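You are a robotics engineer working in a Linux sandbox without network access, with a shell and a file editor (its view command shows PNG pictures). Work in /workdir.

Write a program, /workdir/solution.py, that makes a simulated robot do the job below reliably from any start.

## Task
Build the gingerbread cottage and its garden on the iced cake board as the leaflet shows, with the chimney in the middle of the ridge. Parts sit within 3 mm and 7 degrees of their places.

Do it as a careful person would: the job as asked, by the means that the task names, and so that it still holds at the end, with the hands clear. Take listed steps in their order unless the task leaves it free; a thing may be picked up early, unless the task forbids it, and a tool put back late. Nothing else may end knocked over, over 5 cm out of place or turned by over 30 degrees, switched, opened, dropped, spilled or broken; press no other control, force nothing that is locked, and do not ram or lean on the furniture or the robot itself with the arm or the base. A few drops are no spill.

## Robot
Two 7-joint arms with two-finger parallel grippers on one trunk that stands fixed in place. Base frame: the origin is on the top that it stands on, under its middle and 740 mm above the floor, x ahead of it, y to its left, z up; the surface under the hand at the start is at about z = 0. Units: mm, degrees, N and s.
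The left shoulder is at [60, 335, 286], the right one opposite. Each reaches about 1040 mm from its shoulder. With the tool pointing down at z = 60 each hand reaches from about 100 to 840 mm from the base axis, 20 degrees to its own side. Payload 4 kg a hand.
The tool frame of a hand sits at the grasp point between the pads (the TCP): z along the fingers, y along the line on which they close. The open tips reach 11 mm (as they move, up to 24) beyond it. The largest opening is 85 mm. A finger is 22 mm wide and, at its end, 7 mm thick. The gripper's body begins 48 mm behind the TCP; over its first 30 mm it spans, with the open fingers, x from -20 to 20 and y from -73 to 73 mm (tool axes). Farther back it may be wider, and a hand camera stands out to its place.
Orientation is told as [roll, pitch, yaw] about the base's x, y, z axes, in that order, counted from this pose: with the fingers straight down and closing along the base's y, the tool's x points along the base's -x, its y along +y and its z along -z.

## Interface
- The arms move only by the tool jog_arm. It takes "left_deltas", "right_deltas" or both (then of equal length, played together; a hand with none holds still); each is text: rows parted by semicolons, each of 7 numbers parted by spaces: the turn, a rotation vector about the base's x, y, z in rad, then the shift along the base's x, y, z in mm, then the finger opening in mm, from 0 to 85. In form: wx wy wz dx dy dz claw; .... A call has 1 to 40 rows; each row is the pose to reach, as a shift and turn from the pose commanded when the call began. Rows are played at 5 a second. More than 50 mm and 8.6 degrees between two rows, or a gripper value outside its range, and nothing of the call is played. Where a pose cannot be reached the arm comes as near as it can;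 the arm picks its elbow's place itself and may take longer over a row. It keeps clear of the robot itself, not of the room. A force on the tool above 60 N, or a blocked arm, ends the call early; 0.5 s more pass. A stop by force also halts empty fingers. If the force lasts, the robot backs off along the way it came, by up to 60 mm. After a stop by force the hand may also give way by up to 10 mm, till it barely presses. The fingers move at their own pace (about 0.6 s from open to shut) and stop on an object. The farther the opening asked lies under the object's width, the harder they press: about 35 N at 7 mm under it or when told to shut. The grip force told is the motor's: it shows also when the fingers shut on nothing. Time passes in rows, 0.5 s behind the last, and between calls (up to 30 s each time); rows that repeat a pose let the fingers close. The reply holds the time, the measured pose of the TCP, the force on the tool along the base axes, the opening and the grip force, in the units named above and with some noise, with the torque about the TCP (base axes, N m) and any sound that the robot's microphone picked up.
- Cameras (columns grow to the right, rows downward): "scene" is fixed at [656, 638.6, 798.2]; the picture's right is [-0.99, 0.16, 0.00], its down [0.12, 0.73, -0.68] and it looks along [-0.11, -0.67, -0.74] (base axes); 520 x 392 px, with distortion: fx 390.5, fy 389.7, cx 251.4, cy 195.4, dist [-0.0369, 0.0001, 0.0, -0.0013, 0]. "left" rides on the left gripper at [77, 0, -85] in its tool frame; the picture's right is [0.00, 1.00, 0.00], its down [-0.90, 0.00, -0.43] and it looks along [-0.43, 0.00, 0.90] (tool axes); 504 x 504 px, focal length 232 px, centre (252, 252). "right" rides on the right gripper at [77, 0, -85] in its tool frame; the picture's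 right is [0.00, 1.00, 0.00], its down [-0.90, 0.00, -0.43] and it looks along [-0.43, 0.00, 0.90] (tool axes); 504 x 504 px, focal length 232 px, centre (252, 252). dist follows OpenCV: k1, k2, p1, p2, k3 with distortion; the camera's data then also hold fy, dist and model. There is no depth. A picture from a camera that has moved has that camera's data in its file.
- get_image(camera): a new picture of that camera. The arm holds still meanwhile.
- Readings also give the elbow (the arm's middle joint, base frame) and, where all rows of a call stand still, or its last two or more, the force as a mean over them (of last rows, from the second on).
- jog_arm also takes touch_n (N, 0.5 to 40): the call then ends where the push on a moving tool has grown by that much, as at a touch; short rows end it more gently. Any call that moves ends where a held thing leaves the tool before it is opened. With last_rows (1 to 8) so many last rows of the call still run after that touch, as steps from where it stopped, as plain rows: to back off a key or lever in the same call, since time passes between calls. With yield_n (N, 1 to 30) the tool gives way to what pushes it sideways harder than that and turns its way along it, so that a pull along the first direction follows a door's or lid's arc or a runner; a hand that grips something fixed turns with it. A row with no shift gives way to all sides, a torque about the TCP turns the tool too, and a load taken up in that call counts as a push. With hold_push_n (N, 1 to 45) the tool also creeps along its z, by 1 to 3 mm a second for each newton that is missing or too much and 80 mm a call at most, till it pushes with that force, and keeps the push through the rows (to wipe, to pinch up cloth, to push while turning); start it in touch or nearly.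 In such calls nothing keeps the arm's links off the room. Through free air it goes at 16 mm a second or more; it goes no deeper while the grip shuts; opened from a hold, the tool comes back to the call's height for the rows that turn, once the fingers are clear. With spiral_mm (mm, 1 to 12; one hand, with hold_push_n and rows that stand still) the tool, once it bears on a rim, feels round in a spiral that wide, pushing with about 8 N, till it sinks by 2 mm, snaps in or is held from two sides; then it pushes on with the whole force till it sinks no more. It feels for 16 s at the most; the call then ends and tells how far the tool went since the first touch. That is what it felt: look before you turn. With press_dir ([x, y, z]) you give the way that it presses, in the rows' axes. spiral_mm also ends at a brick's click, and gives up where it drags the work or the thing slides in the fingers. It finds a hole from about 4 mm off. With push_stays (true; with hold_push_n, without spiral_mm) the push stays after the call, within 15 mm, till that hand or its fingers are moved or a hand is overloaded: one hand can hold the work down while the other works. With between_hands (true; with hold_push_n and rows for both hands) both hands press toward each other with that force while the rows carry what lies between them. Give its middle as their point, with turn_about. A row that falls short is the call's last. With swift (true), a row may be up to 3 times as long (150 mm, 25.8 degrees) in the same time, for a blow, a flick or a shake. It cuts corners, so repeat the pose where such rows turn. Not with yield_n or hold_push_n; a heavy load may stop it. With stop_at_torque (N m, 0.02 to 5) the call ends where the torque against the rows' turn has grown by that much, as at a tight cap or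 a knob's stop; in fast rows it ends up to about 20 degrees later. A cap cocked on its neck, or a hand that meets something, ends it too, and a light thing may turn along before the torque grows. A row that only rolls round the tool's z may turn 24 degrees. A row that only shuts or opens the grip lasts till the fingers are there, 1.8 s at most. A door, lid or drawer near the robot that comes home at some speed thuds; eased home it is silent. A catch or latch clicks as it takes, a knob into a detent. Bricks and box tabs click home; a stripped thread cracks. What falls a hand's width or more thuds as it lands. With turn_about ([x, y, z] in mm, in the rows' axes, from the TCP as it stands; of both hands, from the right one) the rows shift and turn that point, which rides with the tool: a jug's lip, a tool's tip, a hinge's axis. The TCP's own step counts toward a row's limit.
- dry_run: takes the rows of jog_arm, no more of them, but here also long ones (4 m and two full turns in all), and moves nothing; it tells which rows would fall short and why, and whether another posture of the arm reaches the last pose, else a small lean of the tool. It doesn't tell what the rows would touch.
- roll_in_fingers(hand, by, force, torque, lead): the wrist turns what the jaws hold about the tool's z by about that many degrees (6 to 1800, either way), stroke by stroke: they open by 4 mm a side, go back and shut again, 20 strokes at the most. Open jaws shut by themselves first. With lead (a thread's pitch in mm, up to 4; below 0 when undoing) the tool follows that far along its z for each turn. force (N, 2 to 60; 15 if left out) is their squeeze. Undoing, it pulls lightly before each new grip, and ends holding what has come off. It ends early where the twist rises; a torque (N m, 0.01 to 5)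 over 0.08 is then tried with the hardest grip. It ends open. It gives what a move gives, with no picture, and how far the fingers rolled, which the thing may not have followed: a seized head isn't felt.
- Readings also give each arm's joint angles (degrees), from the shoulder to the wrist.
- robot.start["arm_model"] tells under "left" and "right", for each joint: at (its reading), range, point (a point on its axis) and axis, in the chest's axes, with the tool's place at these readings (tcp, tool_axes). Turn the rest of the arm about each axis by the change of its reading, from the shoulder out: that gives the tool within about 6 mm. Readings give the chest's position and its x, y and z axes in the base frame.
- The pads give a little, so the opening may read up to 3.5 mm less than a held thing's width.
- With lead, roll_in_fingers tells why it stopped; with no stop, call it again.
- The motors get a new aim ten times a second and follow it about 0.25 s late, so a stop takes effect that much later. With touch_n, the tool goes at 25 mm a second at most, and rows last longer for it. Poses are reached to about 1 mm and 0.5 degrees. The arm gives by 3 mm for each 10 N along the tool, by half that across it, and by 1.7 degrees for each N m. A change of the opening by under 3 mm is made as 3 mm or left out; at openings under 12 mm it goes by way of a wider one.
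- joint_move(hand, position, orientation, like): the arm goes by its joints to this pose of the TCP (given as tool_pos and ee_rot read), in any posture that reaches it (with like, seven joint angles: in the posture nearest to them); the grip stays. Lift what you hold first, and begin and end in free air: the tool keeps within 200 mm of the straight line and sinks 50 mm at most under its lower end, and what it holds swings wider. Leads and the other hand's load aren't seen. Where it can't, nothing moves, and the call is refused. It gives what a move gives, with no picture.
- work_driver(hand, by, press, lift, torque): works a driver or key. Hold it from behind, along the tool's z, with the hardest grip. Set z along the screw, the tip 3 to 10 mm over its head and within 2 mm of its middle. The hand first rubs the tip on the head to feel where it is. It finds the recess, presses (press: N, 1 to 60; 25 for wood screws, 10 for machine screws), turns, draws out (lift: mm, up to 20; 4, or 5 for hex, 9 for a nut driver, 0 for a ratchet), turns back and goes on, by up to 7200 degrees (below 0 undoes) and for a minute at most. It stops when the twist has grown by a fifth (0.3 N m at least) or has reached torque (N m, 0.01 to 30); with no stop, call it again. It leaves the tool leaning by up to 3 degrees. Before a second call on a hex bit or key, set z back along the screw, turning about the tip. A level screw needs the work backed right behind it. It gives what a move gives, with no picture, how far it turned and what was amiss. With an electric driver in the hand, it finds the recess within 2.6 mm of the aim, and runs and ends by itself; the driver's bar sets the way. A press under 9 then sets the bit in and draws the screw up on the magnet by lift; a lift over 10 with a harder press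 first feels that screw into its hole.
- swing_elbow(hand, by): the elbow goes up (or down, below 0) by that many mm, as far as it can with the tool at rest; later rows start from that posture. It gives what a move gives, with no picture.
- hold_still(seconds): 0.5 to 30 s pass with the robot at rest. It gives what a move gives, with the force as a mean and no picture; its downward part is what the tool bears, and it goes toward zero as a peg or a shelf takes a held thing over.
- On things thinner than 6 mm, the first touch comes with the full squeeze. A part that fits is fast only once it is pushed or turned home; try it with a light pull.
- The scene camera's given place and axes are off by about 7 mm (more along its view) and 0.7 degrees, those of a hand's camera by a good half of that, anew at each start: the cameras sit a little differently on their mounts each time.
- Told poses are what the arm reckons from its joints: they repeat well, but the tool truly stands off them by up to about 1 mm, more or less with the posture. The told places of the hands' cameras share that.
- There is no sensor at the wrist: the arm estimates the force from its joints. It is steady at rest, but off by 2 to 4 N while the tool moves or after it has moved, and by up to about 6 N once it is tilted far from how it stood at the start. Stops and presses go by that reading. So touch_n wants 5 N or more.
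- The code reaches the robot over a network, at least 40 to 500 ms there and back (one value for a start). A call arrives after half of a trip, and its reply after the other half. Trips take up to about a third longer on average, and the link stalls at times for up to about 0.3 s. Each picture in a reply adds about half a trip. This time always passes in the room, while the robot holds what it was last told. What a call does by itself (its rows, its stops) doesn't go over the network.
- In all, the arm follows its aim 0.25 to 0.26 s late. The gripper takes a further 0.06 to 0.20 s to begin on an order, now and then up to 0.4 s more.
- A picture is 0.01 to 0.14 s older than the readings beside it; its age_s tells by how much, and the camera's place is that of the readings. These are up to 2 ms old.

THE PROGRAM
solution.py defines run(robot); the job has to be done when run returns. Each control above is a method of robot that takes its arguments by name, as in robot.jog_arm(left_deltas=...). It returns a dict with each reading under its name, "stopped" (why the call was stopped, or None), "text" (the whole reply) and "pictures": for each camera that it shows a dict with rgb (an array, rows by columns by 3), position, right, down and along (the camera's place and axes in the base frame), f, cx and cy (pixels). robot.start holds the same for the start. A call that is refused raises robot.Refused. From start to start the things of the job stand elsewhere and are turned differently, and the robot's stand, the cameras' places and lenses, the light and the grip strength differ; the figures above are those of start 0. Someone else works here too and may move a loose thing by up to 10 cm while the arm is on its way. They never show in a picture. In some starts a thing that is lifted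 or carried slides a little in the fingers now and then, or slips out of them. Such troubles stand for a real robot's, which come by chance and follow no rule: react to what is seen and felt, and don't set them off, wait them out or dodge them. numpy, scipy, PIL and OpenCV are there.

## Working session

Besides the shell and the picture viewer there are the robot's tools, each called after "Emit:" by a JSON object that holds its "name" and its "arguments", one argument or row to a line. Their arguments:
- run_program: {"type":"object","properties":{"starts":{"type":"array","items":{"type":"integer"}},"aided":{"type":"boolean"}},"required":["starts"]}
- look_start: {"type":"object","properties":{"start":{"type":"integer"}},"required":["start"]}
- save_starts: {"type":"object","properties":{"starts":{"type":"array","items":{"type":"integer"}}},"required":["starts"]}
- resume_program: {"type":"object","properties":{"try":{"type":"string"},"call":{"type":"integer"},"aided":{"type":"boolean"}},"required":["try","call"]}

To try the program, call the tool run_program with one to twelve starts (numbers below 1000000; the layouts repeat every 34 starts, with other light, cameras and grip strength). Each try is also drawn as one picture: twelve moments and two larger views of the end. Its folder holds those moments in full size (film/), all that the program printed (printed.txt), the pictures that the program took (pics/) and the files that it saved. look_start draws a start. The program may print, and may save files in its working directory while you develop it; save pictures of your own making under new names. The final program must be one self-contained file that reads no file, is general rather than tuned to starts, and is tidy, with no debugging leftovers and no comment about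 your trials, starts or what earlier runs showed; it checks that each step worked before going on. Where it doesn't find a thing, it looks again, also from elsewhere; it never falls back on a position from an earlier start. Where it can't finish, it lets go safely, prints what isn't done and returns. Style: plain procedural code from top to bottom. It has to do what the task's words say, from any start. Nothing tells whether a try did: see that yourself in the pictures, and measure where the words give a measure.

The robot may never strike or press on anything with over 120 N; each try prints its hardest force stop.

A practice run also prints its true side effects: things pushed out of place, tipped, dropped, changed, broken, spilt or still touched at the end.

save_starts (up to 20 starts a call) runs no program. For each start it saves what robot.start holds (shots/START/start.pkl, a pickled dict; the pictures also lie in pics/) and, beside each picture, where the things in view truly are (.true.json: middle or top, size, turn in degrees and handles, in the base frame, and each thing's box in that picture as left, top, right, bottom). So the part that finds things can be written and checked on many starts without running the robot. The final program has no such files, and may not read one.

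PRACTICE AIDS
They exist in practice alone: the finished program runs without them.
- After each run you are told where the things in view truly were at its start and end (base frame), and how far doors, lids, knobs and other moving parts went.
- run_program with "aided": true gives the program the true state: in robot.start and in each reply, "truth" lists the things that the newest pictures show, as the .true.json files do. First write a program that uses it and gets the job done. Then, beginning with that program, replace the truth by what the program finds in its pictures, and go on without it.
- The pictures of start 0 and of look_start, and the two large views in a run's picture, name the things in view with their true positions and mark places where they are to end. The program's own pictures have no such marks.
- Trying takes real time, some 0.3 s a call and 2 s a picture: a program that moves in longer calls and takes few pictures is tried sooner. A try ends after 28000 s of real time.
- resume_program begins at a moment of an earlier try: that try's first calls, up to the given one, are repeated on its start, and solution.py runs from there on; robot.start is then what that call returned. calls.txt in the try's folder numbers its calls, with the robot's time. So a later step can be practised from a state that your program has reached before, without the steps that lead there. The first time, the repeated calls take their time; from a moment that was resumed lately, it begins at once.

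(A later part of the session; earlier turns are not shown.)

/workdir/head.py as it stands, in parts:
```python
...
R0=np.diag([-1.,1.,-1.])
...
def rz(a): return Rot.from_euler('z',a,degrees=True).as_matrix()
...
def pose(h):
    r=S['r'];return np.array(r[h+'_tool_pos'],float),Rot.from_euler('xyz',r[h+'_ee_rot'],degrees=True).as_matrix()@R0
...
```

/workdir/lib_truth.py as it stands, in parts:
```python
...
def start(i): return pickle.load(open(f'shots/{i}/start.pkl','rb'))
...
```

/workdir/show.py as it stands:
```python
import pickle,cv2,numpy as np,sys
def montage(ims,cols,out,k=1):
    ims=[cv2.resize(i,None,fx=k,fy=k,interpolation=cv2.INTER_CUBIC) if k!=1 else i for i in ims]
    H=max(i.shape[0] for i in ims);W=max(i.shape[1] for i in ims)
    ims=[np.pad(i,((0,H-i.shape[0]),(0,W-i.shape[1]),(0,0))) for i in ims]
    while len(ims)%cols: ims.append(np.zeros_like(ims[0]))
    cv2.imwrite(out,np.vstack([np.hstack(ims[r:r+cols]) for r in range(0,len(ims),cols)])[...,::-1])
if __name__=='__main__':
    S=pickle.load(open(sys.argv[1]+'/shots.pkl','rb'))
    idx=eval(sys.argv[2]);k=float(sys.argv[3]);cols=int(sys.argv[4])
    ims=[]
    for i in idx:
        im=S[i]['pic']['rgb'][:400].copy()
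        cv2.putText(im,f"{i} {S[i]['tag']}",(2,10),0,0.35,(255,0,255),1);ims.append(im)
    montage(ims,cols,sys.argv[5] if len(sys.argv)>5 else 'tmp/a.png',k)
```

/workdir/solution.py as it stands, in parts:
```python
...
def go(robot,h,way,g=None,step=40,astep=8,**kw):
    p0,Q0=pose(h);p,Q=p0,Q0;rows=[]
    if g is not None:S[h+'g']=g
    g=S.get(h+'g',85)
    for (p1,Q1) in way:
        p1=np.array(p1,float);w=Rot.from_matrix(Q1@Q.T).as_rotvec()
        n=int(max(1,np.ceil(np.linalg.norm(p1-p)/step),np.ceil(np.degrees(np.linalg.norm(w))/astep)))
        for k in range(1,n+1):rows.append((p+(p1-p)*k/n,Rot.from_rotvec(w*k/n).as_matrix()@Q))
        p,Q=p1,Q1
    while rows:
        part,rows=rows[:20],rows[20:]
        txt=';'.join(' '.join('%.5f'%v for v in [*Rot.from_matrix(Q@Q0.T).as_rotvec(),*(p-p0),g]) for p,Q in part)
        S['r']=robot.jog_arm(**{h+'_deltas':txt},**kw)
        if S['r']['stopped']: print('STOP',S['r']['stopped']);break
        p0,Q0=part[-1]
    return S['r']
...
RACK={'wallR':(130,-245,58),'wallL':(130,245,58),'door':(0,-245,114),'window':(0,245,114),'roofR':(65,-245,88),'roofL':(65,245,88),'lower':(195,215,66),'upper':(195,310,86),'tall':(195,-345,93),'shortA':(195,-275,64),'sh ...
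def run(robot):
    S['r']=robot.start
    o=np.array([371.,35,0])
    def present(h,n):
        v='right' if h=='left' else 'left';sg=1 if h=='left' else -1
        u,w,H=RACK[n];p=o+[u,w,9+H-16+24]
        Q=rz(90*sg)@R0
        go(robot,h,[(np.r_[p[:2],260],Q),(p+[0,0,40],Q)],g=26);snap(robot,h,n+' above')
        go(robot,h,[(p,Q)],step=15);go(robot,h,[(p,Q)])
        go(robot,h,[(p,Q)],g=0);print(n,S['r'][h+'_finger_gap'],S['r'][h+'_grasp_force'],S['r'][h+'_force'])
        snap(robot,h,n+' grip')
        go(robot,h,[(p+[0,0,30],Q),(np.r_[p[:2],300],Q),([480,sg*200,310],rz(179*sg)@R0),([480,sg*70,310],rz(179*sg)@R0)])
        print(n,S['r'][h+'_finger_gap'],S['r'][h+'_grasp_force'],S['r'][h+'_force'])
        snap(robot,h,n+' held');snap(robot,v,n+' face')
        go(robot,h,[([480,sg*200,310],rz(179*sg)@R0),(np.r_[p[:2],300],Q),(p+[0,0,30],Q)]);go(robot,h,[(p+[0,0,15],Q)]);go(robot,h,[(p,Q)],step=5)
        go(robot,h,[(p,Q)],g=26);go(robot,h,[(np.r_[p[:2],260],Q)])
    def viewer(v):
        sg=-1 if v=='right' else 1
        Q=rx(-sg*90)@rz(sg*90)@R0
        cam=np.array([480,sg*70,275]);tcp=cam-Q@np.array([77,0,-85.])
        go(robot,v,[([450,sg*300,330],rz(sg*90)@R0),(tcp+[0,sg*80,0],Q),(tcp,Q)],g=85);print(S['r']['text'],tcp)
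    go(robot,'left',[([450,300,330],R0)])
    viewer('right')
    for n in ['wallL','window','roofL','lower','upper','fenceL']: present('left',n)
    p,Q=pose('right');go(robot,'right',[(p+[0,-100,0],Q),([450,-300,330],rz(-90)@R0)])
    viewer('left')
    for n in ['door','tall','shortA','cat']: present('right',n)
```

Emit:
{"name": "run_program", "arguments": {
  "starts": [7]
}}

```text
start 7: the program ran to its end; ended at 291 s after 162 calls; force stops 0; side effects: gc wall1 broken; gc front broken; gc back broken; gc roof1 broken; gc trunk broken; gc crown broken; picture: runs/006_start7/film.png
truly, at the start (base frame, mm): iced cake board middle [496.0, 35.0, 20.0], turned 90.0 degrees; gingerbread side wall middle [501.0, -210.0, 38.0], turned 90.0 degrees; gingerbread side wall middle [501.0, 280.0, 38.0], turned 90.0 degrees; gingerbread door gable middle [371.0, -210.0, 66.0], turned 90.0 degrees; gingerbread window gable middle [371.0, 280.0, 66.0], turned 90.0 degrees; gingerbread roof slab middle [436.0, -210.0, 53.0], turned 90.0 degrees; gingerbread roof slab middle [436.0, 280.0, 53.0], turned 90.0 degrees; gingerbread lower tree half middle [566.0, 250.0, 42.0], turned 90.0 degrees; gingerbread upper tree half middle [566.0, 345.0, 52.0], turned 90.0 degrees; gingerbread tall sunflower middle [566.0, -310.0, 56.0], turned 90.0 degrees; gingerbread short sunflower middle [566.0, -240.0, 41.0], turned 90.0 degrees; gingerbread short sunflower middle [566.0, -170.0, 41.0], turned 90.0 degrees; gingerbread cat middle [631.0, -285.0, 36.0], turned 90.0 degrees; gingerbread fence middle [631.0, -190.0, 25.0], turned 90.0 degrees; gingerbread fence middle [631.0, 260.0, 25.0], turned 90.0 degrees; gingerbread chimney middle [704.0, 84.0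, 16.0], turned 40.0 degrees
truly, at the end (base frame, mm): iced cake board middle [495.0, 35.0, 20.0], turned 90.0 degrees; gingerbread side wall middle [501.0, -210.0, 38.0], turned 90.0 degrees; gingerbread side wall middle [8800.0, -2700.0, -60711.0], turned 90.0 degrees; gingerbread door gable middle [371.0, -210.0, 66.0], turned 90.0 degrees; gingerbread window gable middle [8800.0, -4700.0, -60683.0], turned 90.0 degrees; gingerbread roof slab middle [436.0, -210.0, 53.0], turned 90.0 degrees; gingerbread roof slab middle [8799.0, -6700.0, -60696.0], turned 90.0 degrees; gingerbread lower tree half middle [566.0, 249.0, 42.0], turned 90.0 degrees; gingerbread upper tree half middle [566.0, 345.0, 52.0], turned 90.0 degrees; gingerbread tall sunflower middle [566.0, -311.0, 56.0], turned 90.0 degrees; gingerbread short sunflower middle [566.0, -240.0, 41.0], turned 90.0 degrees; gingerbread short sunflower middle [566.0, -170.0, 41.0], turned 90.0 degrees; gingerbread cat middle [631.0, -286.0, 36.0], turned 90.0 degrees; gingerbread fence middle [631.0, -190.0, 25.0], turned 90.0 degrees; gingerbread fence middle [631.0, 260.0, 25.0], turned 90.0 degrees; gingerbread chimney middle [704.0, 84.0, 16.0], turned 40.0 degrees
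t: 9.6
left_tool_pos: [450.2, 299.4, 330.9]
left_ee_rot: [0.0, -0.1, 0.1]
left_force: [-0.6, 0.3, 0.3]
left_wrist_torque: [0.15, 0.02, 0.18]
left_finger_gap: 85.0
left_grasp_force: 0.1
left_joint angles: [-2.0, 11.5, -7.9, 89.2, 1.6, 79.3, 173.9]
left_elbow: [142.9, 338.0, 698.0]
right_tool_pos: [479.8, 15.3, 198.2]
right_ee_rot: [164.2, 89.8, 74.2]
right_force: [1.2, -1.3, -0.5]
right_wrist_torque: [0.47, -0.21, 0.04]
right_finger_gap: 85.0
right_grasp_force: 0.1
right_joint angles: [-36.2, 92.5, -72.9, 108.6, -35.0, 22.4, 135.2]
right_elbow: [393.2, -586.9, 273.9]
right joints allow a turn about the tool's z of: [340.0, -130.0]
chest position: [-0.1, 0.0, 285.9]
chest axes: [[1.0, 0.0, 0.0], [0.0, 1.0, 0.0], [0.0, 0.0, 1.0]] [480.  15. 198.]
wallL 0.0 28.3 [-0.4, 0.6, 0.9]
wallL 0.0 28.8 [-0.7, 1.0, -0.9]
window 6.3 34.8 [-0.8, -0.1, -0.7]
window 6.3 34.3 [-0.5, 0.9, -2.1]
roofL 0.0 28.4 [-0.9, 0.7, 0.3]
roofL 0.0 28.8 [-0.2, 0.4, -0.9]
lower 6.6 36.1 [-2.3, -0.1, 2.4]
lower 6.6 36.2 [0.4, 1.9, -0.6]
upper 6.6 35.7 [-1.0, 0.0, -0.3]
upper 6.6 35.6 [-1.0, -0.3, -1.0]
fenceL 6.6 35.4 [2.1, -0.5, 3.4]
fenceL 7.3 35.7 [-0.9, 1.4, -0.6]
t: 188.8
left_tool_pos: [480.4, -14.7, 199.9]
left_ee_rot: [145.4, 90.0, -124.6]
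left_force: [-0.1, 3.4, -0.3]
left_wrist_torque: [0.01, 0.1, -0.26]
left_finger_gap: 85.0
left_grasp_force: 0.0
left_joint angles: [-8.4, 60.7, -18.9, 109.6, -87.9, 73.8, 168.8]
left_elbow: [421.0, 388.9, 493.1]
right_tool_pos: [450.6, -299.6, 329.8]
right_ee_rot: [-0.2, -0.1, -89.8]
right_force: [2.6, 0.3, 0.6]
right_wrist_torque: [0.15, 0.59, -0.26]
right_finger_gap: 85.0
right_grasp_force: 0.1
right_joint angles: [-29.6, 16.4, -45.2, 88.1, 11.8, 80.6, 73.8]
right_elbow: [156.0, -393.2, 691.0]
left joints allow a turn about the tool's z of: [0.0, -340.0]
chest position: [-0.1, 0.0, 285.9]
chest axes: [[1.0, 0.0, 0.0], [0.0, 1.0, 0.0], [0.0, 0.0, 1.0]] [480. -15. 198.]
door 6.6 36.1 [2.8, -0.3, 1.5]
door 6.6 35.8 [2.6, -0.3, 0.7]
tall 6.6 35.9 [2.1, 0.1, 2.0]
tall 6.6 35.8 [0.4, -2.1, 3.2]
shortA 5.9 34.4 [3.7, -1.9, 2.2]
shortA 5.9 34.3 [1.0, -1.8, 1.0]
cat 6.6 35.7 [3.1, -2.2, 1.3]
cat 6.6 36.0 [2.3, 0.1, 1.7]
```

View /workdir/runs/006_start7/film.png

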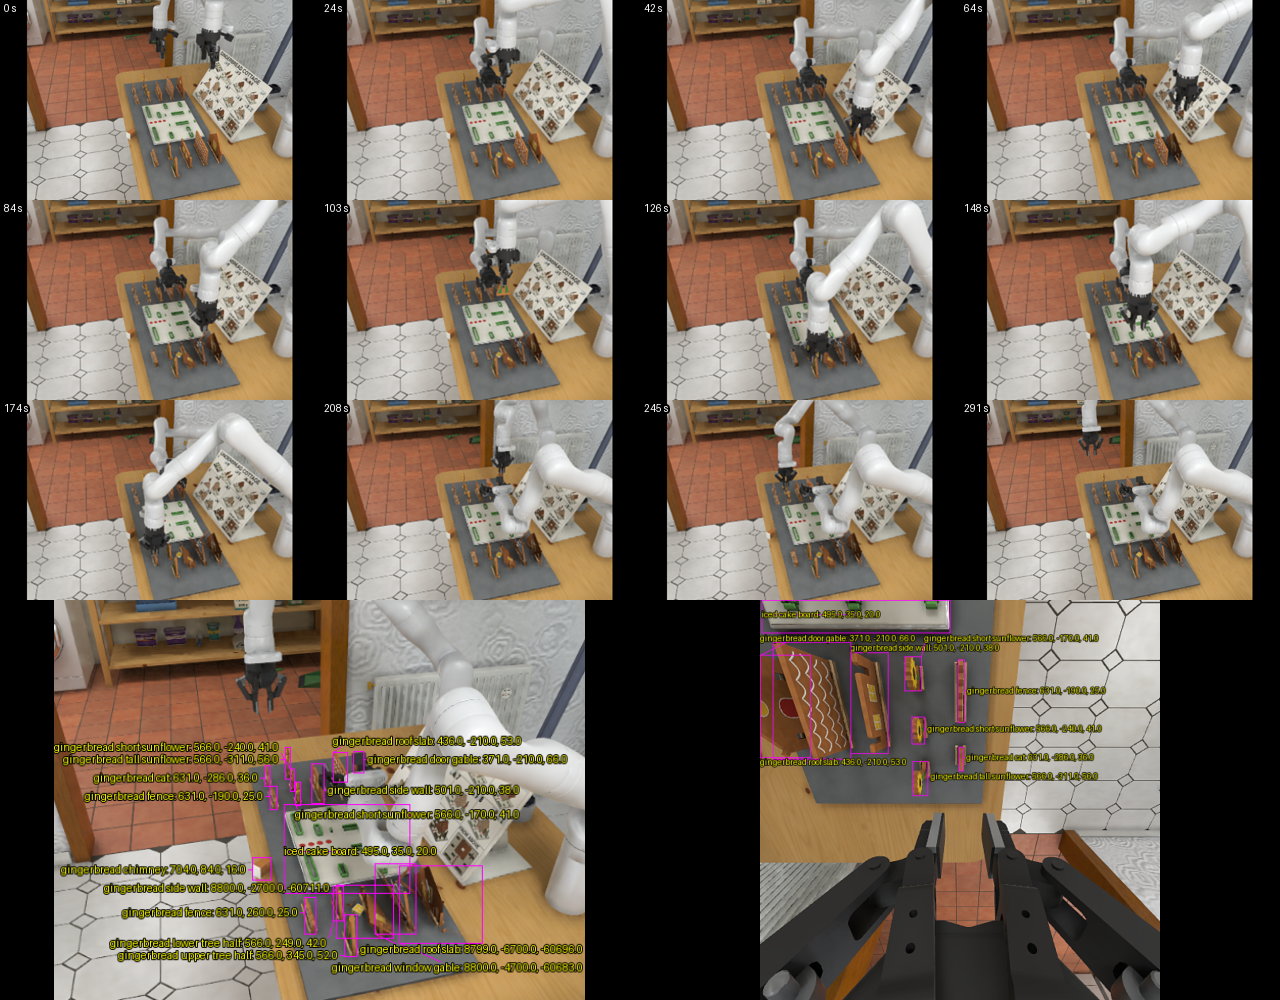

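```bash
cd /workdir; python3 show.py runs/006_start7 "range(0,16)" 1 4 tmp/b.png; python3 - <<'E'
import pickle
S=pickle.load(open('/workdir/runs/006_start7/shots.pkl','rb'))
for s in S:
    st=s['st'];h=s['cam']
    if 'grip' in s['tag'] or 'above' in s['tag']:
        print(s['tag'],st[h+'_tool_pos'],st[h+'_ee_rot'],st[h+'_force'],st[h+'_wrist_torque'],[ (k,v) for k,v in st.items() if not k.startswith(('left_','right_','chest','text'))])
E
```

```text
wallL above [501.1, 280.2, 114.2] [0.0, 0.0, 89.7] [-0.3, 0.0, -1.1] [0.18, -0.05, 0.1] [('stopped', None), ('t', 14.3), ("left joints allow a turn about the tool's z of", [150.0, -320.0])]
wallL grip [501.4, 279.7, 75.4] [0.1, 0.0, 90.3] [-0.4, 0.6, 0.9] [0.05, -0.09, 0.05] [('stopped', None), ('t', 18.8), ("left joints allow a turn about the tool's z of", [150.0, -320.0]), ('heard', 'crash')]
window above [370.7, 279.5, 170.3] [0.5, 0.1, 90.1] [-1.4, 0.3, 0.2] [0.18, -0.22, 0.11] [('stopped', None), ('t', 40.5), ("left joints allow a turn about the tool's z of", [100.0, -340.0])]
window grip [371.7, 280.1, 131.4] [0.0, 0.2, 90.0] [-0.8, -0.1, -0.7] [0.25, -0.03, 0.02] [('stopped', None), ('t', 45.0), ("left joints allow a turn about the tool's z of", [180.0, -340.0]), ('heard', 'crash')]
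roofL above [436.6, 279.5, 144.5] [0.2, -0.3, 90.1] [0.8, -0.4, -1.1] [0.23, 0.17, -0.06] [('stopped', None), ('t', 66.1), ("left joints allow a turn about the tool's z of", [160.0, -330.0])]
roofL grip [436.7, 279.9, 105.1] [-0.3, 0.4, 90.1] [-0.9, 0.7, 0.3] [0.12, 0.02, 0.17] [('stopped', None), ('t', 70.4), ("left joints allow a turn about the tool's z of", [160.0, -320.0]), ('heard', 'crash')]
lower above [565.8, 250.3, 123.3] [-0.1, 0.3, 89.9] [-0.9, 0.5, -0.3] [0.09, -0.04, 0.25] [('stopped', None), ('t', 93.5), ("left joints allow a turn about the tool's z of", [140.0, -300.0])]
lower grip [566.0, 249.9, 84.0] [0.1, -0.2, 90.2] [-2.3, -0.1, 2.4] [0.1, -0.13, 0.09] [('stopped', None), ('t', 97.8), ("left joints allow a turn about the tool's z of", [140.0, -310.0]), ('heard', 'crash')]
upper above [566.3, 345.2, 144.2] [0.1, 0.0, 90.0] [-0.2, 0.5, -0.4] [0.06, 0.01, 0.22] [('stopped', None), ('t', 122.1), ("left joints allow a turn about the tool's z of", [130.0, -320.0])]
upper grip [566.8, 345.4, 103.6] [-0.3, -0.2, 90.0] [-1.0, 0.0, -0.3] [0.16, -0.08, 0.01] [('stopped', None), ('t', 127.5), ("left joints allow a turn about the tool's z of", [130.0, -320.0]), ('heard', 'crash')]
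fenceL above [630.9, 259.6, 89.4] [-0.1, 0.0, 90.1] [-1.4, 0.4, 1.5] [0.21, -0.1, 0.14] [('stopped', None), ('t', 150.5), ("left joints allow a turn about the tool's z of", [130.0, -300.0])]
fenceL grip [630.8, 259.8, 49.8] [0.0, -0.1, 89.8] [2.1, -0.5, 3.4] [0.16, -0.12, 0.12] [('stopped', None), ('t', 156.5), ("left joints allow a turn about the tool's z of", [130.0, -300.0]), ('heard', 'crash')]
door above [370.4, -210.0, 170.8] [0.0, 0.1, -90.0] [2.8, 0.1, 3.4] [0.14, 0.57, 0.11] [('stopped', None), ('t', 191.1), ("right joints allow a turn about the tool's z of", [250.0, -190.0])]
door grip [371.5, -209.1, 131.7] [0.0, -0.3, -90.0] [2.8, -0.3, 1.5] [0.25, 0.4, -0.07] [('stopped', None), ('t', 195.7), ("right joints allow a turn about the tool's z of", [330.0, -190.0]), ('heard', 'crash')]
tall above [566.5, -309.9, 149.3] [0.0, 0.0, -90.0] [2.0, -0.4, 2.4] [0.22, 0.48, 0.01] [('stopped', None), ('t', 216.2), ("right joints allow a turn about the tool's z of", [310.0, -130.0])]
tall grip [566.1, -310.2, 110.7] [0.0, 0.0, -90.0] [2.1, 0.1, 2.0] [0.07, 0.57, 0.08] [('stopped', None), ('t', 220.7), ("right joints allow a turn about the tool's z of", [310.0, -130.0]), ('heard', 'crash')]
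shortA above [566.0, -239.7, 120.8] [-0.1, -0.2, -90.3] [1.2, -1.9, 2.0] [0.44, 0.52, -0.11] [('stopped', None), ('t', 240.7), ("right joints allow a turn about the tool's z of", [300.0, -140.0])]
shortA grip [566.0, -239.9, 81.4] [-0.1, -0.2, -89.8] [3.7, -1.9, 2.2] [0.45, 0.56, 0.01] [('stopped', None), ('t', 245.1), ("right joints allow a turn about the tool's z of", [300.0, -140.0])]
cat above [631.9, -285.3, 109.4] [0.0, -0.1, -90.2] [-0.4, -0.2, 1.0] [0.1, -0.06, -0.06] [('stopped', None), ('t', 266.4), ("right joints allow a turn about the tool's z of", [290.0, -130.0])]
cat grip [631.3, -285.0, 70.0] [0.1, -0.2, -90.2] [3.1, -2.2, 1.3] [0.52, 0.43, 0.03] [('stopped', None), ('t', 271.1), ("right joints allow a turn about the tool's z of", [300.0, -130.0]), ('heard', 'crash')]
```

View /workdir/tmp/b.png

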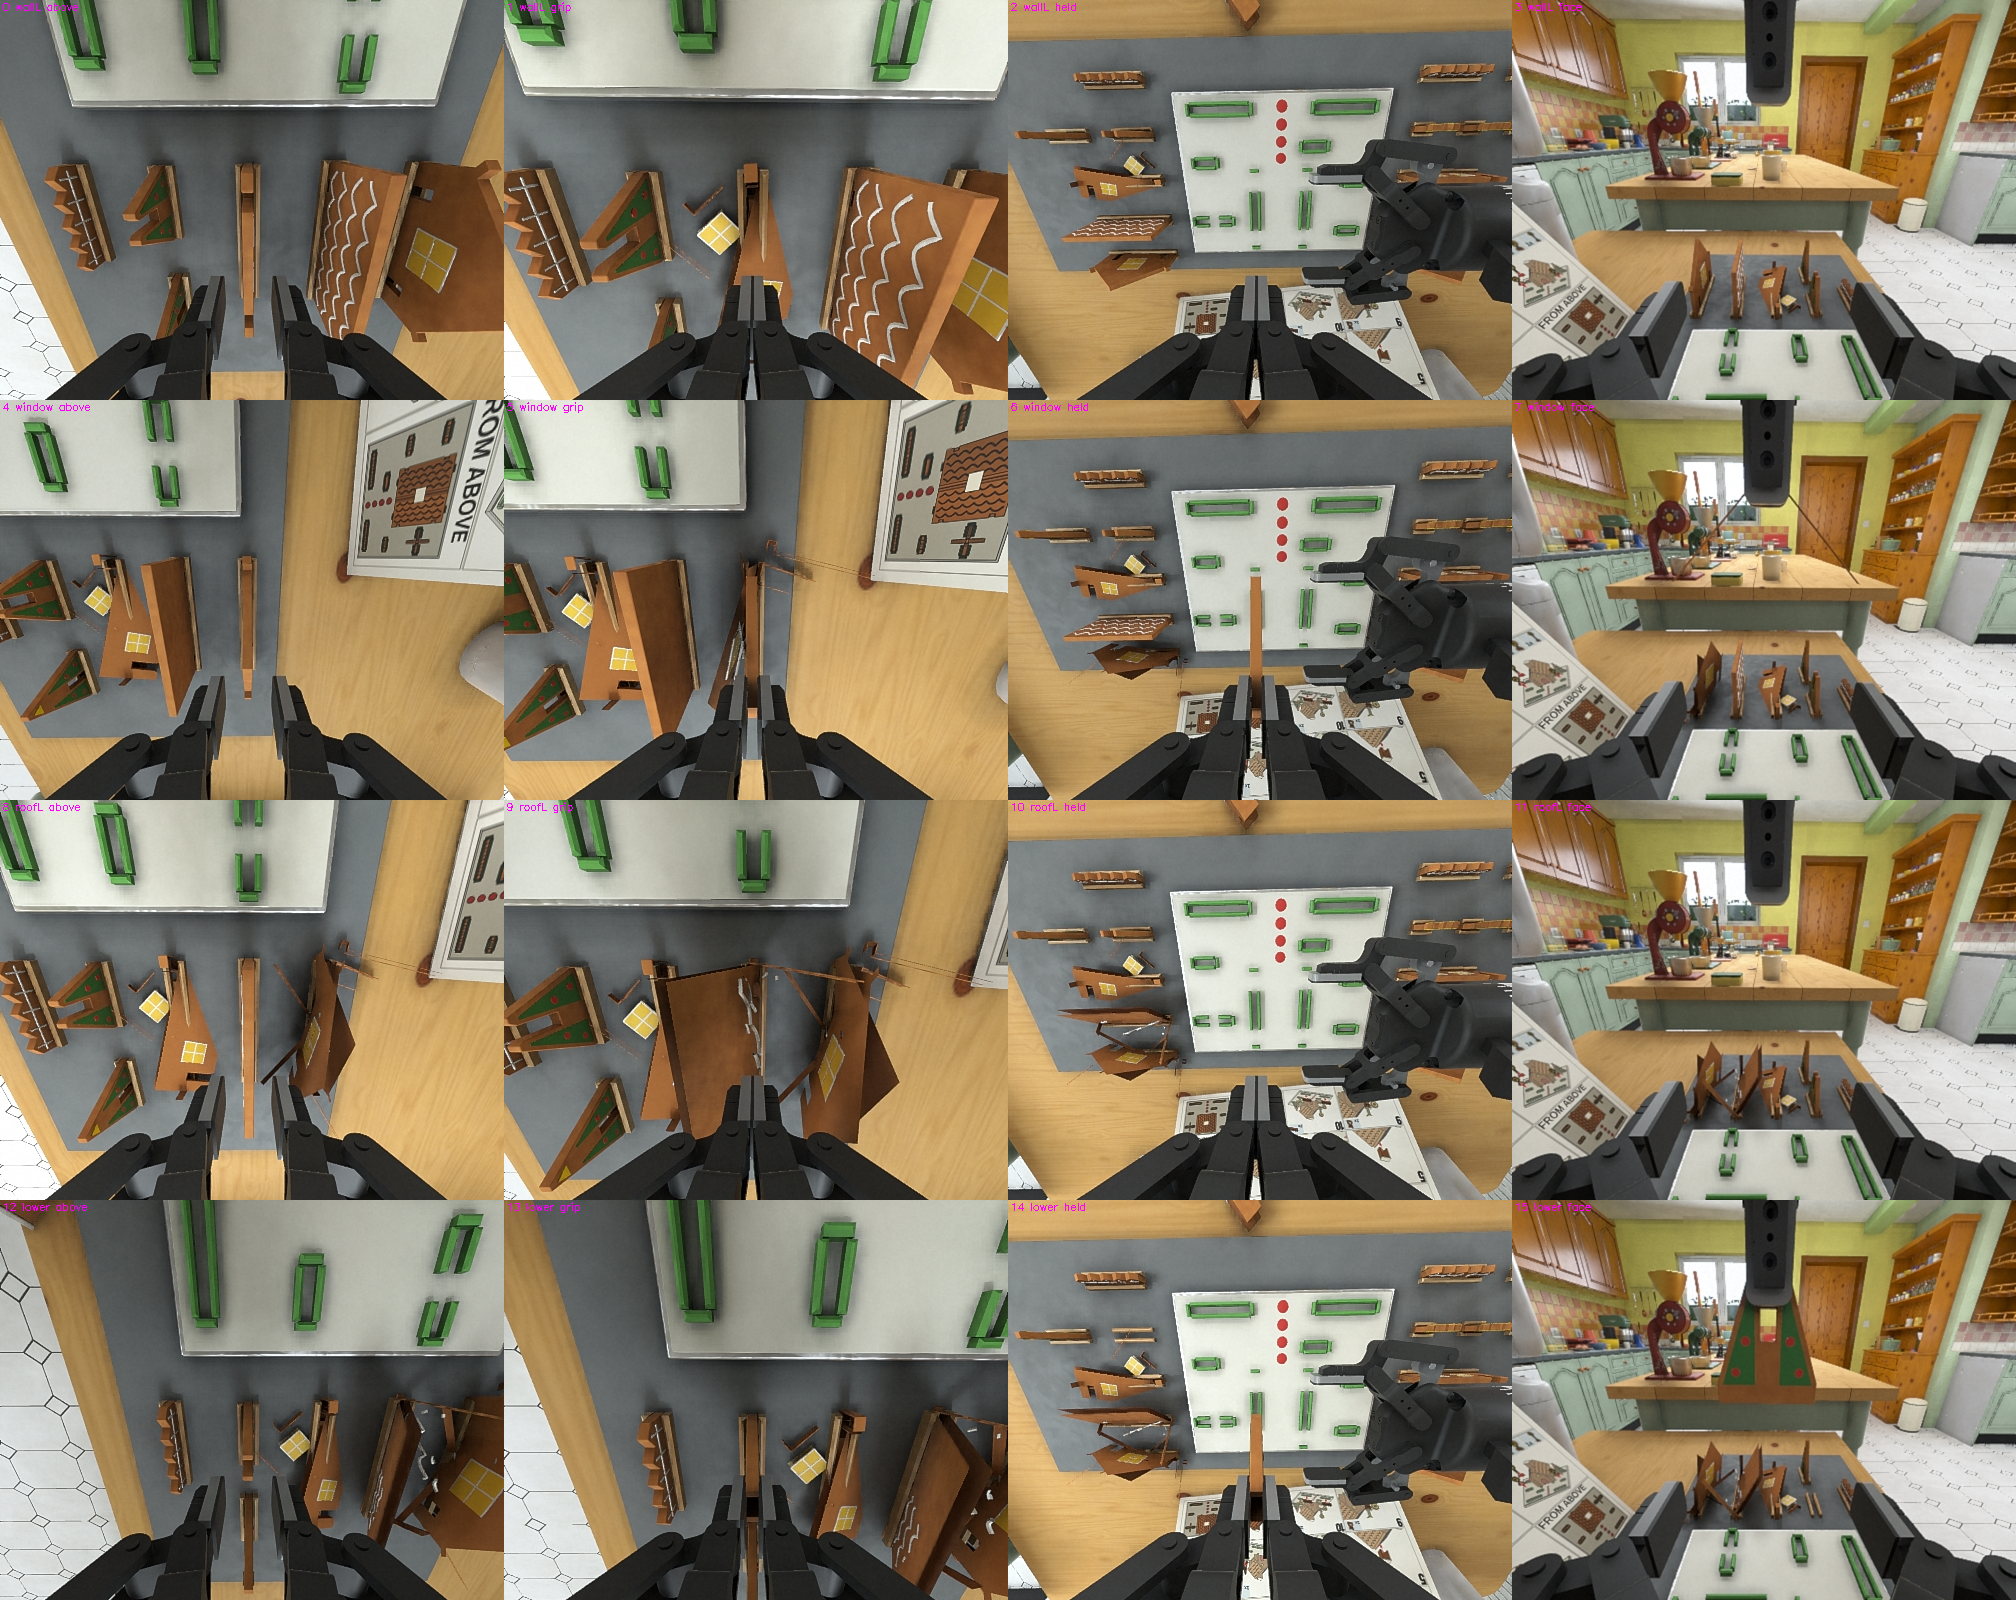

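```bash
cd /workdir; python3 - <<'E'
s=open('solution.py').read()
s=s.replace("go(robot,h,[(p,Q)],g=0);print(n,S['r'][h+'_finger_gap'],S['r'][h+'_grasp_force'],S['r'][h+'_force'])",
"""go(robot,h,[(p,Q)],g=13);print(n,13,S['r'][h+'_finger_gap'])
        go(robot,h,[(p,Q)],g=G[n]);print(n,G[n],S['r'][h+'_finger_gap'],S['r'][h+'_grasp_force'],S['r'][h+'_force'],S['r'].get('heard'))""")
s=s.replace("def run(","G={'wallL':6,'window':5,'roofL':6.5,'lower':5.5,'upper':4,'fenceL':7,'door':6,'tall':3,'shortA':6,'cat':6,'roofR':6,'fenceR':6}\ndef run(")
s=s.replace("['door','tall','shortA','cat']","['door','tall','shortA','cat','roofR','fenceR']")
s=s.replace("print(S['r']['text'],tcp)","")
s=s.replace("if S['r']['stopped']:","if S['r'].get('heard'):print('HEARD',S['r']['heard'],S['r']['t'])\n        if S['r']['stopped']:")
s=s.replace("[480,sg*70,275]","[480,sg*70,265]")
open('solution.py','w').write(s)
E
```

```text
(no output)
```

Emit:
{"name": "run_program", "arguments": {
  "starts": [7]
}}

```text
start 7: the program ran to its end; ended at 368 s after 206 calls; force stops 0; side effects: gc front broken; gc back broken; gc trunk broken; gc crown broken; gc flower0 broken; picture: runs/007_start7/film.png
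truly, at the start (base frame, mm): iced cake board middle [496.0, 35.0, 20.0], turned 90.0 degrees; gingerbread side wall middle [501.0, -210.0, 38.0], turned 90.0 degrees; gingerbread side wall middle [501.0, 280.0, 38.0], turned 90.0 degrees; gingerbread door gable middle [371.0, -210.0, 66.0], turned 90.0 degrees; gingerbread window gable middle [371.0, 280.0, 66.0], turned 90.0 degrees; gingerbread roof slab middle [436.0, -210.0, 53.0], turned 90.0 degrees; gingerbread roof slab middle [436.0, 280.0, 53.0], turned 90.0 degrees; gingerbread lower tree half middle [566.0, 250.0, 42.0], turned 90.0 degrees; gingerbread upper tree half middle [566.0, 345.0, 52.0], turned 90.0 degrees; gingerbread tall sunflower middle [566.0, -310.0, 56.0], turned 90.0 degrees; gingerbread short sunflower middle [566.0, -240.0, 41.0], turned 90.0 degrees; gingerbread short sunflower middle [566.0, -170.0, 41.0], turned 90.0 degrees; gingerbread cat middle [631.0, -285.0, 36.0], turned 90.0 degrees; gingerbread fence middle [631.0, -190.0, 25.0], turned 90.0 degrees; gingerbread fence middle [631.0, 260.0, 25.0], turned 90.0 degrees; gingerbread chimney middle [704.0, 84.0, 16.0], turned 40.0 degrees
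truly, at the end (base frame, mm): iced cake board middle [496.0, 35.0, 20.0], turned 90.0 degrees; gingerbread side wall middle [501.0, -210.0, 38.0], turned 90.0 degrees; gingerbread side wall middle [500.0, 281.0, 38.0], turned 90.0 degrees; gingerbread door gable middle [371.0, -210.0, 66.0], turned 90.0 degrees; gingerbread window gable middle [8800.0, -4700.0, -60683.0], turned 90.0 degrees; gingerbread roof slab middle [436.0, -211.0, 53.0], turned 90.0 degrees; gingerbread roof slab middle [436.0, 280.0, 53.0], turned 90.0 degrees; gingerbread lower tree half middle [8800.0, -7700.0, -60707.0], turned 90.0 degrees; gingerbread upper tree half middle [8800.0, -8700.0, -60697.0], turned 90.0 degrees; gingerbread tall sunflower middle [566.0, -311.0, 56.0], turned 90.0 degrees; gingerbread short sunflower middle [566.0, -241.0, 41.0], turned 90.0 degrees; gingerbread short sunflower middle [566.0, -170.0, 41.0], turned 90.0 degrees; gingerbread cat middle [631.0, -286.0, 36.0], turned 90.0 degrees; gingerbread fence middle [631.0, -190.0, 25.0], turned 90.0 degrees; gingerbread fence middle [631.0, 260.0, 25.0], turned 90.0 degrees; gingerbread chimney middle [704.0, 84.0, 16.0], turned 40.0 degrees
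wallL 13 12.9
wallL 6 7.3 3.0 [1.0, -0.2, 1.3] None
wallL 6.6 2.4 [0.7, 0.2, -1.7]
window 13 12.9
HEARD crash 52.6
window 5 6.3 28.6 [0.2, 0.7, 0.7] crash
window 6.3 29.6 [-0.7, 0.4, 1.1]
roofL 13 12.9
roofL 6.5 6.6 3.0 [0.4, 0.1, -1.5] None
roofL 6.6 3.2 [-2.2, 1.4, -2.1]
lower 13 12.9
HEARD crash 109.7
lower 5.5 8.0 33.2 [0.4, 1.6, -1.0] crash
lower 8.0 21.7 [-0.6, -0.3, -0.7]
upper 13 12.9
HEARD crash 140.3
upper 4 7.3 31.8 [-0.6, 1.2, -0.3] crash
upper 7.3 32.6 [-1.4, 0.5, -0.9]
fenceL 13 12.9
fenceL 7 8.0 0.1 [0.1, 0.7, -0.4] None
fenceL 8.0 0.0 [-0.7, 0.4, -0.5]
door 13 13.6
HEARD crash 207.6
door 6 6.6 28.2 [1.3, 0.4, 2.2] crash
door 6.6 28.8 [1.8, -1.5, 1.3]
tall 13 13.3
HEARD crash 234.5
tall 3 6.6 33.1 [1.9, 0.7, 1.9] crash
tall 7.3 33.4 [2.4, -0.8, 2.9]
shortA 13 12.9
shortA 6 6.6 3.0 [0.9, 0.8, 2.6] None
shortA 6.6 2.7 [1.7, -2.1, 3.2]
cat 13 12.9
cat 6 6.6 3.9 [1.8, 1.0, 2.9] None
cat 6.6 4.1 [2.1, -0.8, 0.7]
roofR 13 12.9
roofR 6 6.6 4.1 [1.7, -1.1, 0.0] None
roofR 6.6 4.4 [1.4, -0.5, 1.0]
fenceR 13 12.9
fenceR 6 6.6 4.1 [2.5, -1.7, 1.6] None
fenceR 6.6 4.4 [2.0, -1.4, 3.4]
```

```bash
cd /workdir; cp runs/007_start7/shots.pkl tmp/faces.pkl; cat head.py > solution.py; cat >> solution.py <<'E'
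RACK={'wallR':(130,-245,58),'wallL':(130,245,58),'door':(0,-245,114),'window':(0,245,114),'roofR':(65,-245,88),'roofL':(65,245,88),'lower':(195,215,66),'upper':(195,310,86),'tall':(195,-345,93),'shortA':(195,-275,64),'shortB':(195,-205,64),'cat':(260,-320,53),'fenceR':(260,-225,32),'fenceL':(260,225,32)}
def frame(T):
    a=np.array([t for t in T if 'door gable' in t['name']][0]['centre'][:2]);b=np.array([t for t in T if 'window gable' in t['name']][0]['centre'][:2])
    v=b-a;return np.r_[(a+b)/2,0],np.degrees(np.arctan2(v[1],v[0]))-90
def run(robot):
    S['r']=robot.start
    o,ang=frame(robot.start['truth'])
    def test(h,n,depth):
        sg=1 if h=='left' else -1
        u,w,H=RACK[n];p=o+rz(ang)@[u,w,9+H-depth+24]
        Q=rz(90*sg+ang)@R0
        go(robot,h,[(np.r_[pose(h)[0][:2],200],pose(h)[1]),(np.r_[p[:2],200],Q),(p+[0,0,40],Q)],g=26)
        go(robot,h,[(p,Q)],step=15);go(robot,h,[(p,Q)])
        out=[]
        for g in [7.2,6.9,6.6,6.3,6.0,5.7,5.4,5.0,4.5,4,3,2,0]:
            robot.jog_arm(**{h+'_deltas':'0 0 0 0 0 0 14'})
            r=robot.jog_arm(**{h+'_deltas':f'0 0 0 0 0 0 {g};0 0 0 0 0 0 {g}'})
            out.append(f"{g}:{r[h+'_finger_gap']}/{r[h+'_grasp_force']}")
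            if r.get('heard'): out.append(r['heard']);break
        print(n,depth,' '.join(out))
        S['r']=r
        go(robot,h,[(p,Q)],g=26);go(robot,h,[(np.r_[p[:2],200],Q)])
    for n,d in [('fenceL',16),('upper',30),('lower',25),('wallL',20),('roofL',30),('window',30)]: test('left',n,d)
    for n,d in [('fenceR',16),('cat',25),('tall',25),('shortA',25),('wallR',30),('roofR',16),('door',16)]: test('right',n,d)
E
```

```text
(no output)
```

Emit:
{"name": "run_program", "arguments": {
  "starts": [7,10],
  "aided": true
}}

```text
start 7: the program ran to its end; ended at 362 s after 255 calls; force stops 0; side effects: gc wall0 broken; gc wall1 broken; gc front broken; gc back broken; gc roof0 broken; gc roof1 broken; picture: runs/008_start7/film.png
truly, at the start (base frame, mm): iced cake board middle [496.0, 35.0, 20.0], turned 90.0 degrees; gingerbread side wall middle [501.0, -210.0, 38.0], turned 90.0 degrees; gingerbread side wall middle [501.0, 280.0, 38.0], turned 90.0 degrees; gingerbread door gable middle [371.0, -210.0, 66.0], turned 90.0 degrees; gingerbread window gable middle [371.0, 280.0, 66.0], turned 90.0 degrees; gingerbread roof slab middle [436.0, -210.0, 53.0], turned 90.0 degrees; gingerbread roof slab middle [436.0, 280.0, 53.0], turned 90.0 degrees; gingerbread lower tree half middle [566.0, 250.0, 42.0], turned 90.0 degrees; gingerbread upper tree half middle [566.0, 345.0, 52.0], turned 90.0 degrees; gingerbread tall sunflower middle [566.0, -310.0, 56.0], turned 90.0 degrees; gingerbread short sunflower middle [566.0, -240.0, 41.0], turned 90.0 degrees; gingerbread short sunflower middle [566.0, -170.0, 41.0], turned 90.0 degrees; gingerbread cat middle [631.0, -285.0, 36.0], turned 90.0 degrees; gingerbread fence middle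 [631.0, -190.0, 25.0], turned 90.0 degrees; gingerbread fence middle [631.0, 260.0, 25.0], turned 90.0 degrees; gingerbread chimney middle [704.0, 84.0, 16.0], turned 40.0 degrees
truly, at the end (base frame, mm): iced cake board middle [496.0, 35.0, 20.0], turned 90.0 degrees; gingerbread side wall middle [501.0, -209.0, 38.0], turned 90.0 degrees; gingerbread side wall middle [501.0, 280.0, 38.0], turned 90.0 degrees; gingerbread door gable middle [371.0, -210.0, 66.0], turned 90.0 degrees; gingerbread window gable middle [371.0, 280.0, 66.0], turned 90.0 degrees; gingerbread roof slab middle [436.0, -210.0, 53.0], turned 90.0 degrees; gingerbread roof slab middle [435.0, 280.0, 53.0], turned 90.0 degrees; gingerbread lower tree half middle [8800.0, -7700.0, -60707.0], turned 90.0 degrees; gingerbread upper tree half middle [8800.0, -8700.0, -60697.0], turned 90.0 degrees; gingerbread tall sunflower middle [566.0, -310.0, 56.0], turned 90.0 degrees; gingerbread short sunflower middle [566.0, -240.0, 41.0], turned 90.0 degrees; gingerbread short sunflower middle [566.0, -170.0, 41.0], turned 90.0 degrees; gingerbread cat middle [631.0, -285.0, 36.0], turned 90.0 degrees; gingerbread fence middle [631.0, -190.0, 25.0], turned 90.0 degrees; gingerbread fence middle [8800.0, -14700.0, -60724.0], turned 90.0 degrees; gingerbread chimney middle [704.0, 84.0, 16.0], turned 40.0 degrees
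fenceL 16 7.2:6.6/1.2 6.9:8.0/0.0 6.6:6.6/3.2 6.3:6.6/4.0 6.0:6.6/4.2 5.7:6.6/3.8 5.4:7.3/31.4 crash
upper 30 7.2:7.3/1.3 6.9:7.7/0.1 6.6:7.7/0.0 6.3:7.3/0.0 6.0:6.6/1.9 5.7:6.3/29.1 crash
lower 25 7.2:8.0/0.0 6.9:6.6/3.3 6.6:6.6/3.6 6.3:6.6/3.3 6.0:6.6/3.8 5.7:8.4/22.2 crash
wallL 20 7.2:7.3/0.1 6.9:6.6/1.4 6.6:6.6/3.0 6.3:6.6/3.7 6.0:6.6/4.6 5.7:6.6/4.4 5.4:6.6/30.9 crash
roofL 30 7.2:8.0/0.1 6.9:7.3/3.3 6.6:6.6/4.0 6.3:6.6/4.0 6.0:6.6/4.3 5.7:6.6/4.7 5.4:6.6/30.6 crash
window 30 7.2:8.0/0.0 6.9:7.3/2.9 6.6:6.6/3.9 6.3:6.6/4.1 6.0:6.6/4.0 5.7:6.6/4.3 5.4:6.6/30.3 crash
fenceR 16 7.2:6.6/0.1 6.9:6.6/2.7 6.6:6.6/4.0 6.3:6.6/3.5 6.0:6.6/4.0 5.7:6.6/4.3 5.4:6.6/31.9 crash
cat 25 7.2:7.3/1.5 6.9:6.6/3.0 6.6:6.6/3.6 6.3:6.6/3.6 6.0:6.6/3.6 5.7:6.6/31.1 crash
tall 25 7.2:6.6/1.3 6.9:8.0/0.1 6.6:6.6/3.6 6.3:6.6/4.0 6.0:6.6/4.8 5.7:6.6/4.9 5.4:6.6/4.1 5.0:6.6/31.3 crash
shortA 25 7.2:8.0/0.1 6.9:6.6/3.0 6.6:7.7/0.1 6.3:7.3/0.1 6.0:6.6/1.2 5.7:6.3/29.7 5.4:6.3/31.8 5.0:5.9/32.9 4.5:6.3/6.3 4:5.9/34.8 3:5.9/34.3 2:5.9/34.5 0:5.9/34.6
wallR 30 7.2:8.0/0.1 6.9:7.3/3.2 6.6:7.3/3.9 6.3:7.3/4.4 6.0:7.3/3.8 5.7:7.3/4.4 5.4:6.6/30.5 crash
roofR 16 7.2:8.0/0.1 6.9:7.3/3.3 6.6:7.3/3.2 6.3:6.6/3.6 6.0:6.6/4.2 5.7:6.6/4.0 5.4:6.6/30.5 crash
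door 16 7.2:8.0/0.0 6.9:6.6/2.0 6.6:6.6/3.7 6.3:6.6/3.8 6.0:6.6/3.7 5.7:6.6/4.1 5.4:6.6/31.1 crash

start 10: the program ran to its end; ended at 312 s after 255 calls; force stops 0; side effects: gc wall0 broken; gc wall1 broken; gc front broken; gc back broken; gc roof0 broken; gc roof1 broken; picture: runs/008_start10/film.png
truly, at the start (base frame, mm): iced cake board middle [507.0, 37.0, 20.0], turned 90.0 degrees; gingerbread side wall middle [511.0, -208.0, 38.0], turned 90.0 degrees; gingerbread side wall middle [513.0, 282.0, 38.0], turned 90.0 degrees; gingerbread door gable middle [381.0, -207.0, 66.0], turned 90.0 degrees; gingerbread window gable middle [383.0, 283.0, 66.0], turned 90.0 degrees; gingerbread roof slab middle [446.0, -208.0, 53.0], turned 90.0 degrees; gingerbread roof slab middle [448.0, 282.0, 53.0], turned 90.0 degrees; gingerbread lower tree half middle [578.0, 252.0, 42.0], turned 90.0 degrees; gingerbread upper tree half middle [578.0, 347.0, 52.0], turned 90.0 degrees; gingerbread tall sunflower middle [575.0, -308.0, 56.0], turned 90.0 degrees; gingerbread short sunflower middle [575.0, -238.0, 41.0], turned 90.0 degrees; gingerbread short sunflower middle [576.0, -168.0, 41.0], turned 90.0 degrees; gingerbread cat middle [640.0, -283.0, 36.0], turned 90.0 degrees; gingerbread fence middle [641.0, -188.0, 25.0], turned 90.0 degrees; gingerbread fence middle [643.0, 262.0, 25.0], turned 90.0 degrees; gingerbread chimney middle [676.0, 91.0, 29.0], turned -122.0 degrees
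truly, at the end (base frame, mm): iced cake board middle [507.0, 37.0, 20.0], turned 90.0 degrees; gingerbread side wall middle [511.0, -208.0, 38.0], turned 90.0 degrees; gingerbread side wall middle [513.0, 282.0, 38.0], turned 90.0 degrees; gingerbread door gable middle [381.0, -207.0, 66.0], turned 90.0 degrees; gingerbread window gable middle [383.0, 283.0, 66.0], turned 90.0 degrees; gingerbread roof slab middle [446.0, -208.0, 53.0], turned 90.0 degrees; gingerbread roof slab middle [449.0, 282.0, 53.0], turned 90.0 degrees; gingerbread lower tree half middle [8799.0, -7702.0, -60707.0], turned 90.0 degrees; gingerbread upper tree half middle [8798.0, -8702.0, -60697.0], turned 90.0 degrees; gingerbread tall sunflower middle [576.0, -308.0, 56.0], turned 90.0 degrees; gingerbread short sunflower middle [576.0, -238.0, 41.0], turned 90.0 degrees; gingerbread short sunflower middle [576.0, -168.0, 41.0], turned 90.0 degrees; gingerbread cat middle [641.0, -283.0, 36.0], turned 90.0 degrees; gingerbread fence middle [641.0, -188.0, 25.0], turned 90.0 degrees; gingerbread fence middle [8797.0, -14702.0, -60724.0], turned 90.0 degrees; gingerbread chimney middle [676.0, 91.0, 29.0], turned -122.0 degrees
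fenceL 16 7.2:6.7/0.7 6.9:8.1/0.2 6.6:7.0/3.2 6.3:6.7/2.9 6.0:7.0/3.2 5.7:6.7/3.7 5.4:9.6/18.1 crash
upper 30 7.2:6.7/0.3 6.9:6.7/3.1 6.6:6.7/2.8 6.3:6.7/3.4 6.0:6.7/3.3 5.7:6.7/3.3 5.4:6.7/26.0 crash
lower 25 7.2:8.1/0.2 6.9:6.7/2.6 6.6:6.7/2.8 6.3:6.7/3.2 6.0:6.7/3.0 5.7:14.1/28.8 crash
wallL 20 7.2:7.0/0.1 6.9:6.7/0.1 6.6:6.7/2.6 6.3:6.7/3.7 6.0:6.7/3.9 5.7:6.7/2.9 5.4:6.7/25.5 crash
roofL 30 7.2:8.1/0.1 6.9:7.0/2.0 6.6:7.0/3.1 6.3:7.0/3.6 6.0:6.7/3.3 5.7:6.7/2.6 5.4:6.7/25.7 crash
window 30 7.2:7.0/2.1 6.9:7.8/0.0 6.6:6.7/3.7 6.3:6.7/3.1 6.0:6.7/3.1 5.7:6.7/3.7 5.4:6.7/24.8 crash
fenceR 16 7.2:7.0/0.2 6.9:7.0/0.3 6.6:7.0/2.7 6.3:7.0/2.7 6.0:6.7/2.6 5.7:6.7/25.1 crash
cat 25 7.2:6.7/0.3 6.9:6.7/2.3 6.6:6.7/3.1 6.3:6.7/3.0 6.0:6.7/3.2 5.7:6.7/25.4 crash
tall 25 7.2:6.7/0.9 6.9:6.7/2.6 6.6:7.8/0.2 6.3:6.7/3.9 6.0:6.7/4.0 5.7:6.7/3.8 5.4:6.7/3.2 5.0:6.7/24.9 crash
shortA 25 7.2:8.1/0.1 6.9:6.7/2.0 6.6:6.7/3.5 6.3:6.7/3.8 6.0:6.7/3.8 5.7:6.7/4.0 5.4:6.7/3.7 5.0:6.7/25.4 4.5:6.7/7.7 4:6.7/25.5 3:6.7/25.8 2:6.7/28.0 0:6.3/28.9
wallR 30 7.2:8.1/0.0 6.9:7.0/2.1 6.6:7.0/2.6 6.3:7.0/2.2 6.0:7.0/3.3 5.7:7.0/3.7 5.4:6.7/24.2 crash
roofR 16 7.2:8.1/0.1 6.9:6.7/2.5 6.6:6.7/3.0 6.3:6.7/2.6 6.0:6.7/3.4 5.7:6.7/2.9 5.4:6.7/26.7 crash
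door 16 7.2:7.0/2.3 6.9:8.1/0.0 6.6:6.7/3.2 6.3:6.7/3.2 6.0:6.7/3.1 5.7:6.7/3.7 5.4:6.7/25.3 crash
```

```bash
cd /workdir; cat > tmp/faces.py <<'E'
import sys;sys.path.insert(0,'.')
import pickle,cv2,numpy as np
from scipy.spatial.transform import Rotation as Rot
from show import montage
R0=np.diag([-1.,1.,-1.])
def rect(s,k=5,half=75,top=10,bot=140):
    v=s['cam'];h='left' if v=='right' else 'right';st=s['st']
    p=np.array(st[h+'_tool_pos']);Q=Rot.from_euler('xyz',st[h+'_ee_rot'],degrees=True).as_matrix()@R0
    c=s['pic'];sg=np.sign((c['position']-p)@Q[:,1])
    xx,zz=np.meshgrid(np.arange(-half,half,1/k),np.arange(-top,bot,1/k))
    P=p+xx[...,None]*Q[:,0]+zz[...,None]*Q[:,2]+sg*3.5*Q[:,1]-c['position']
    z=P@c['along'];x=P@c['right']/z*c['f']+c['cx'];y=P@c['down']/z*c['f']+c['cy']
    im=cv2.remap(c['rgb'],x.astype('f4'),y.astype('f4'),cv2.INTER_CUBIC)
    return im
def grid(im,k=5):
    im=im.copy()
    for a in range(5,150,10):
        for b in range(0,150,10):
            cv2.circle(im,(a*k,b*k),1,(0,255,255),-1)
    return im
if __name__=='__main__':
    A=pickle.load(open('tmp/faces.pkl','rb'));B=pickle.load(open('runs/006_start7/shots.pkl','rb'))
    g=lambda S,n:[s for s in S if s['tag']==n+' face'][0]
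    montage([grid(rect(g(A,'wallL'))),grid(rect(g(A,'door'))),grid(rect(g(A,'roofL'))),grid(rect(g(A,'roofR')))],2,'tmp/a.png')
    montage([grid(rect(g(S,n)))[:560,150:600] for S,n in [(B,'lower'),(B,'upper'),(A,'tall'),(A,'shortA'),(A,'cat'),(A,'fenceR')]],3,'tmp/b.png')
E
python3 tmp/faces.py
```

```text
(no output)
```

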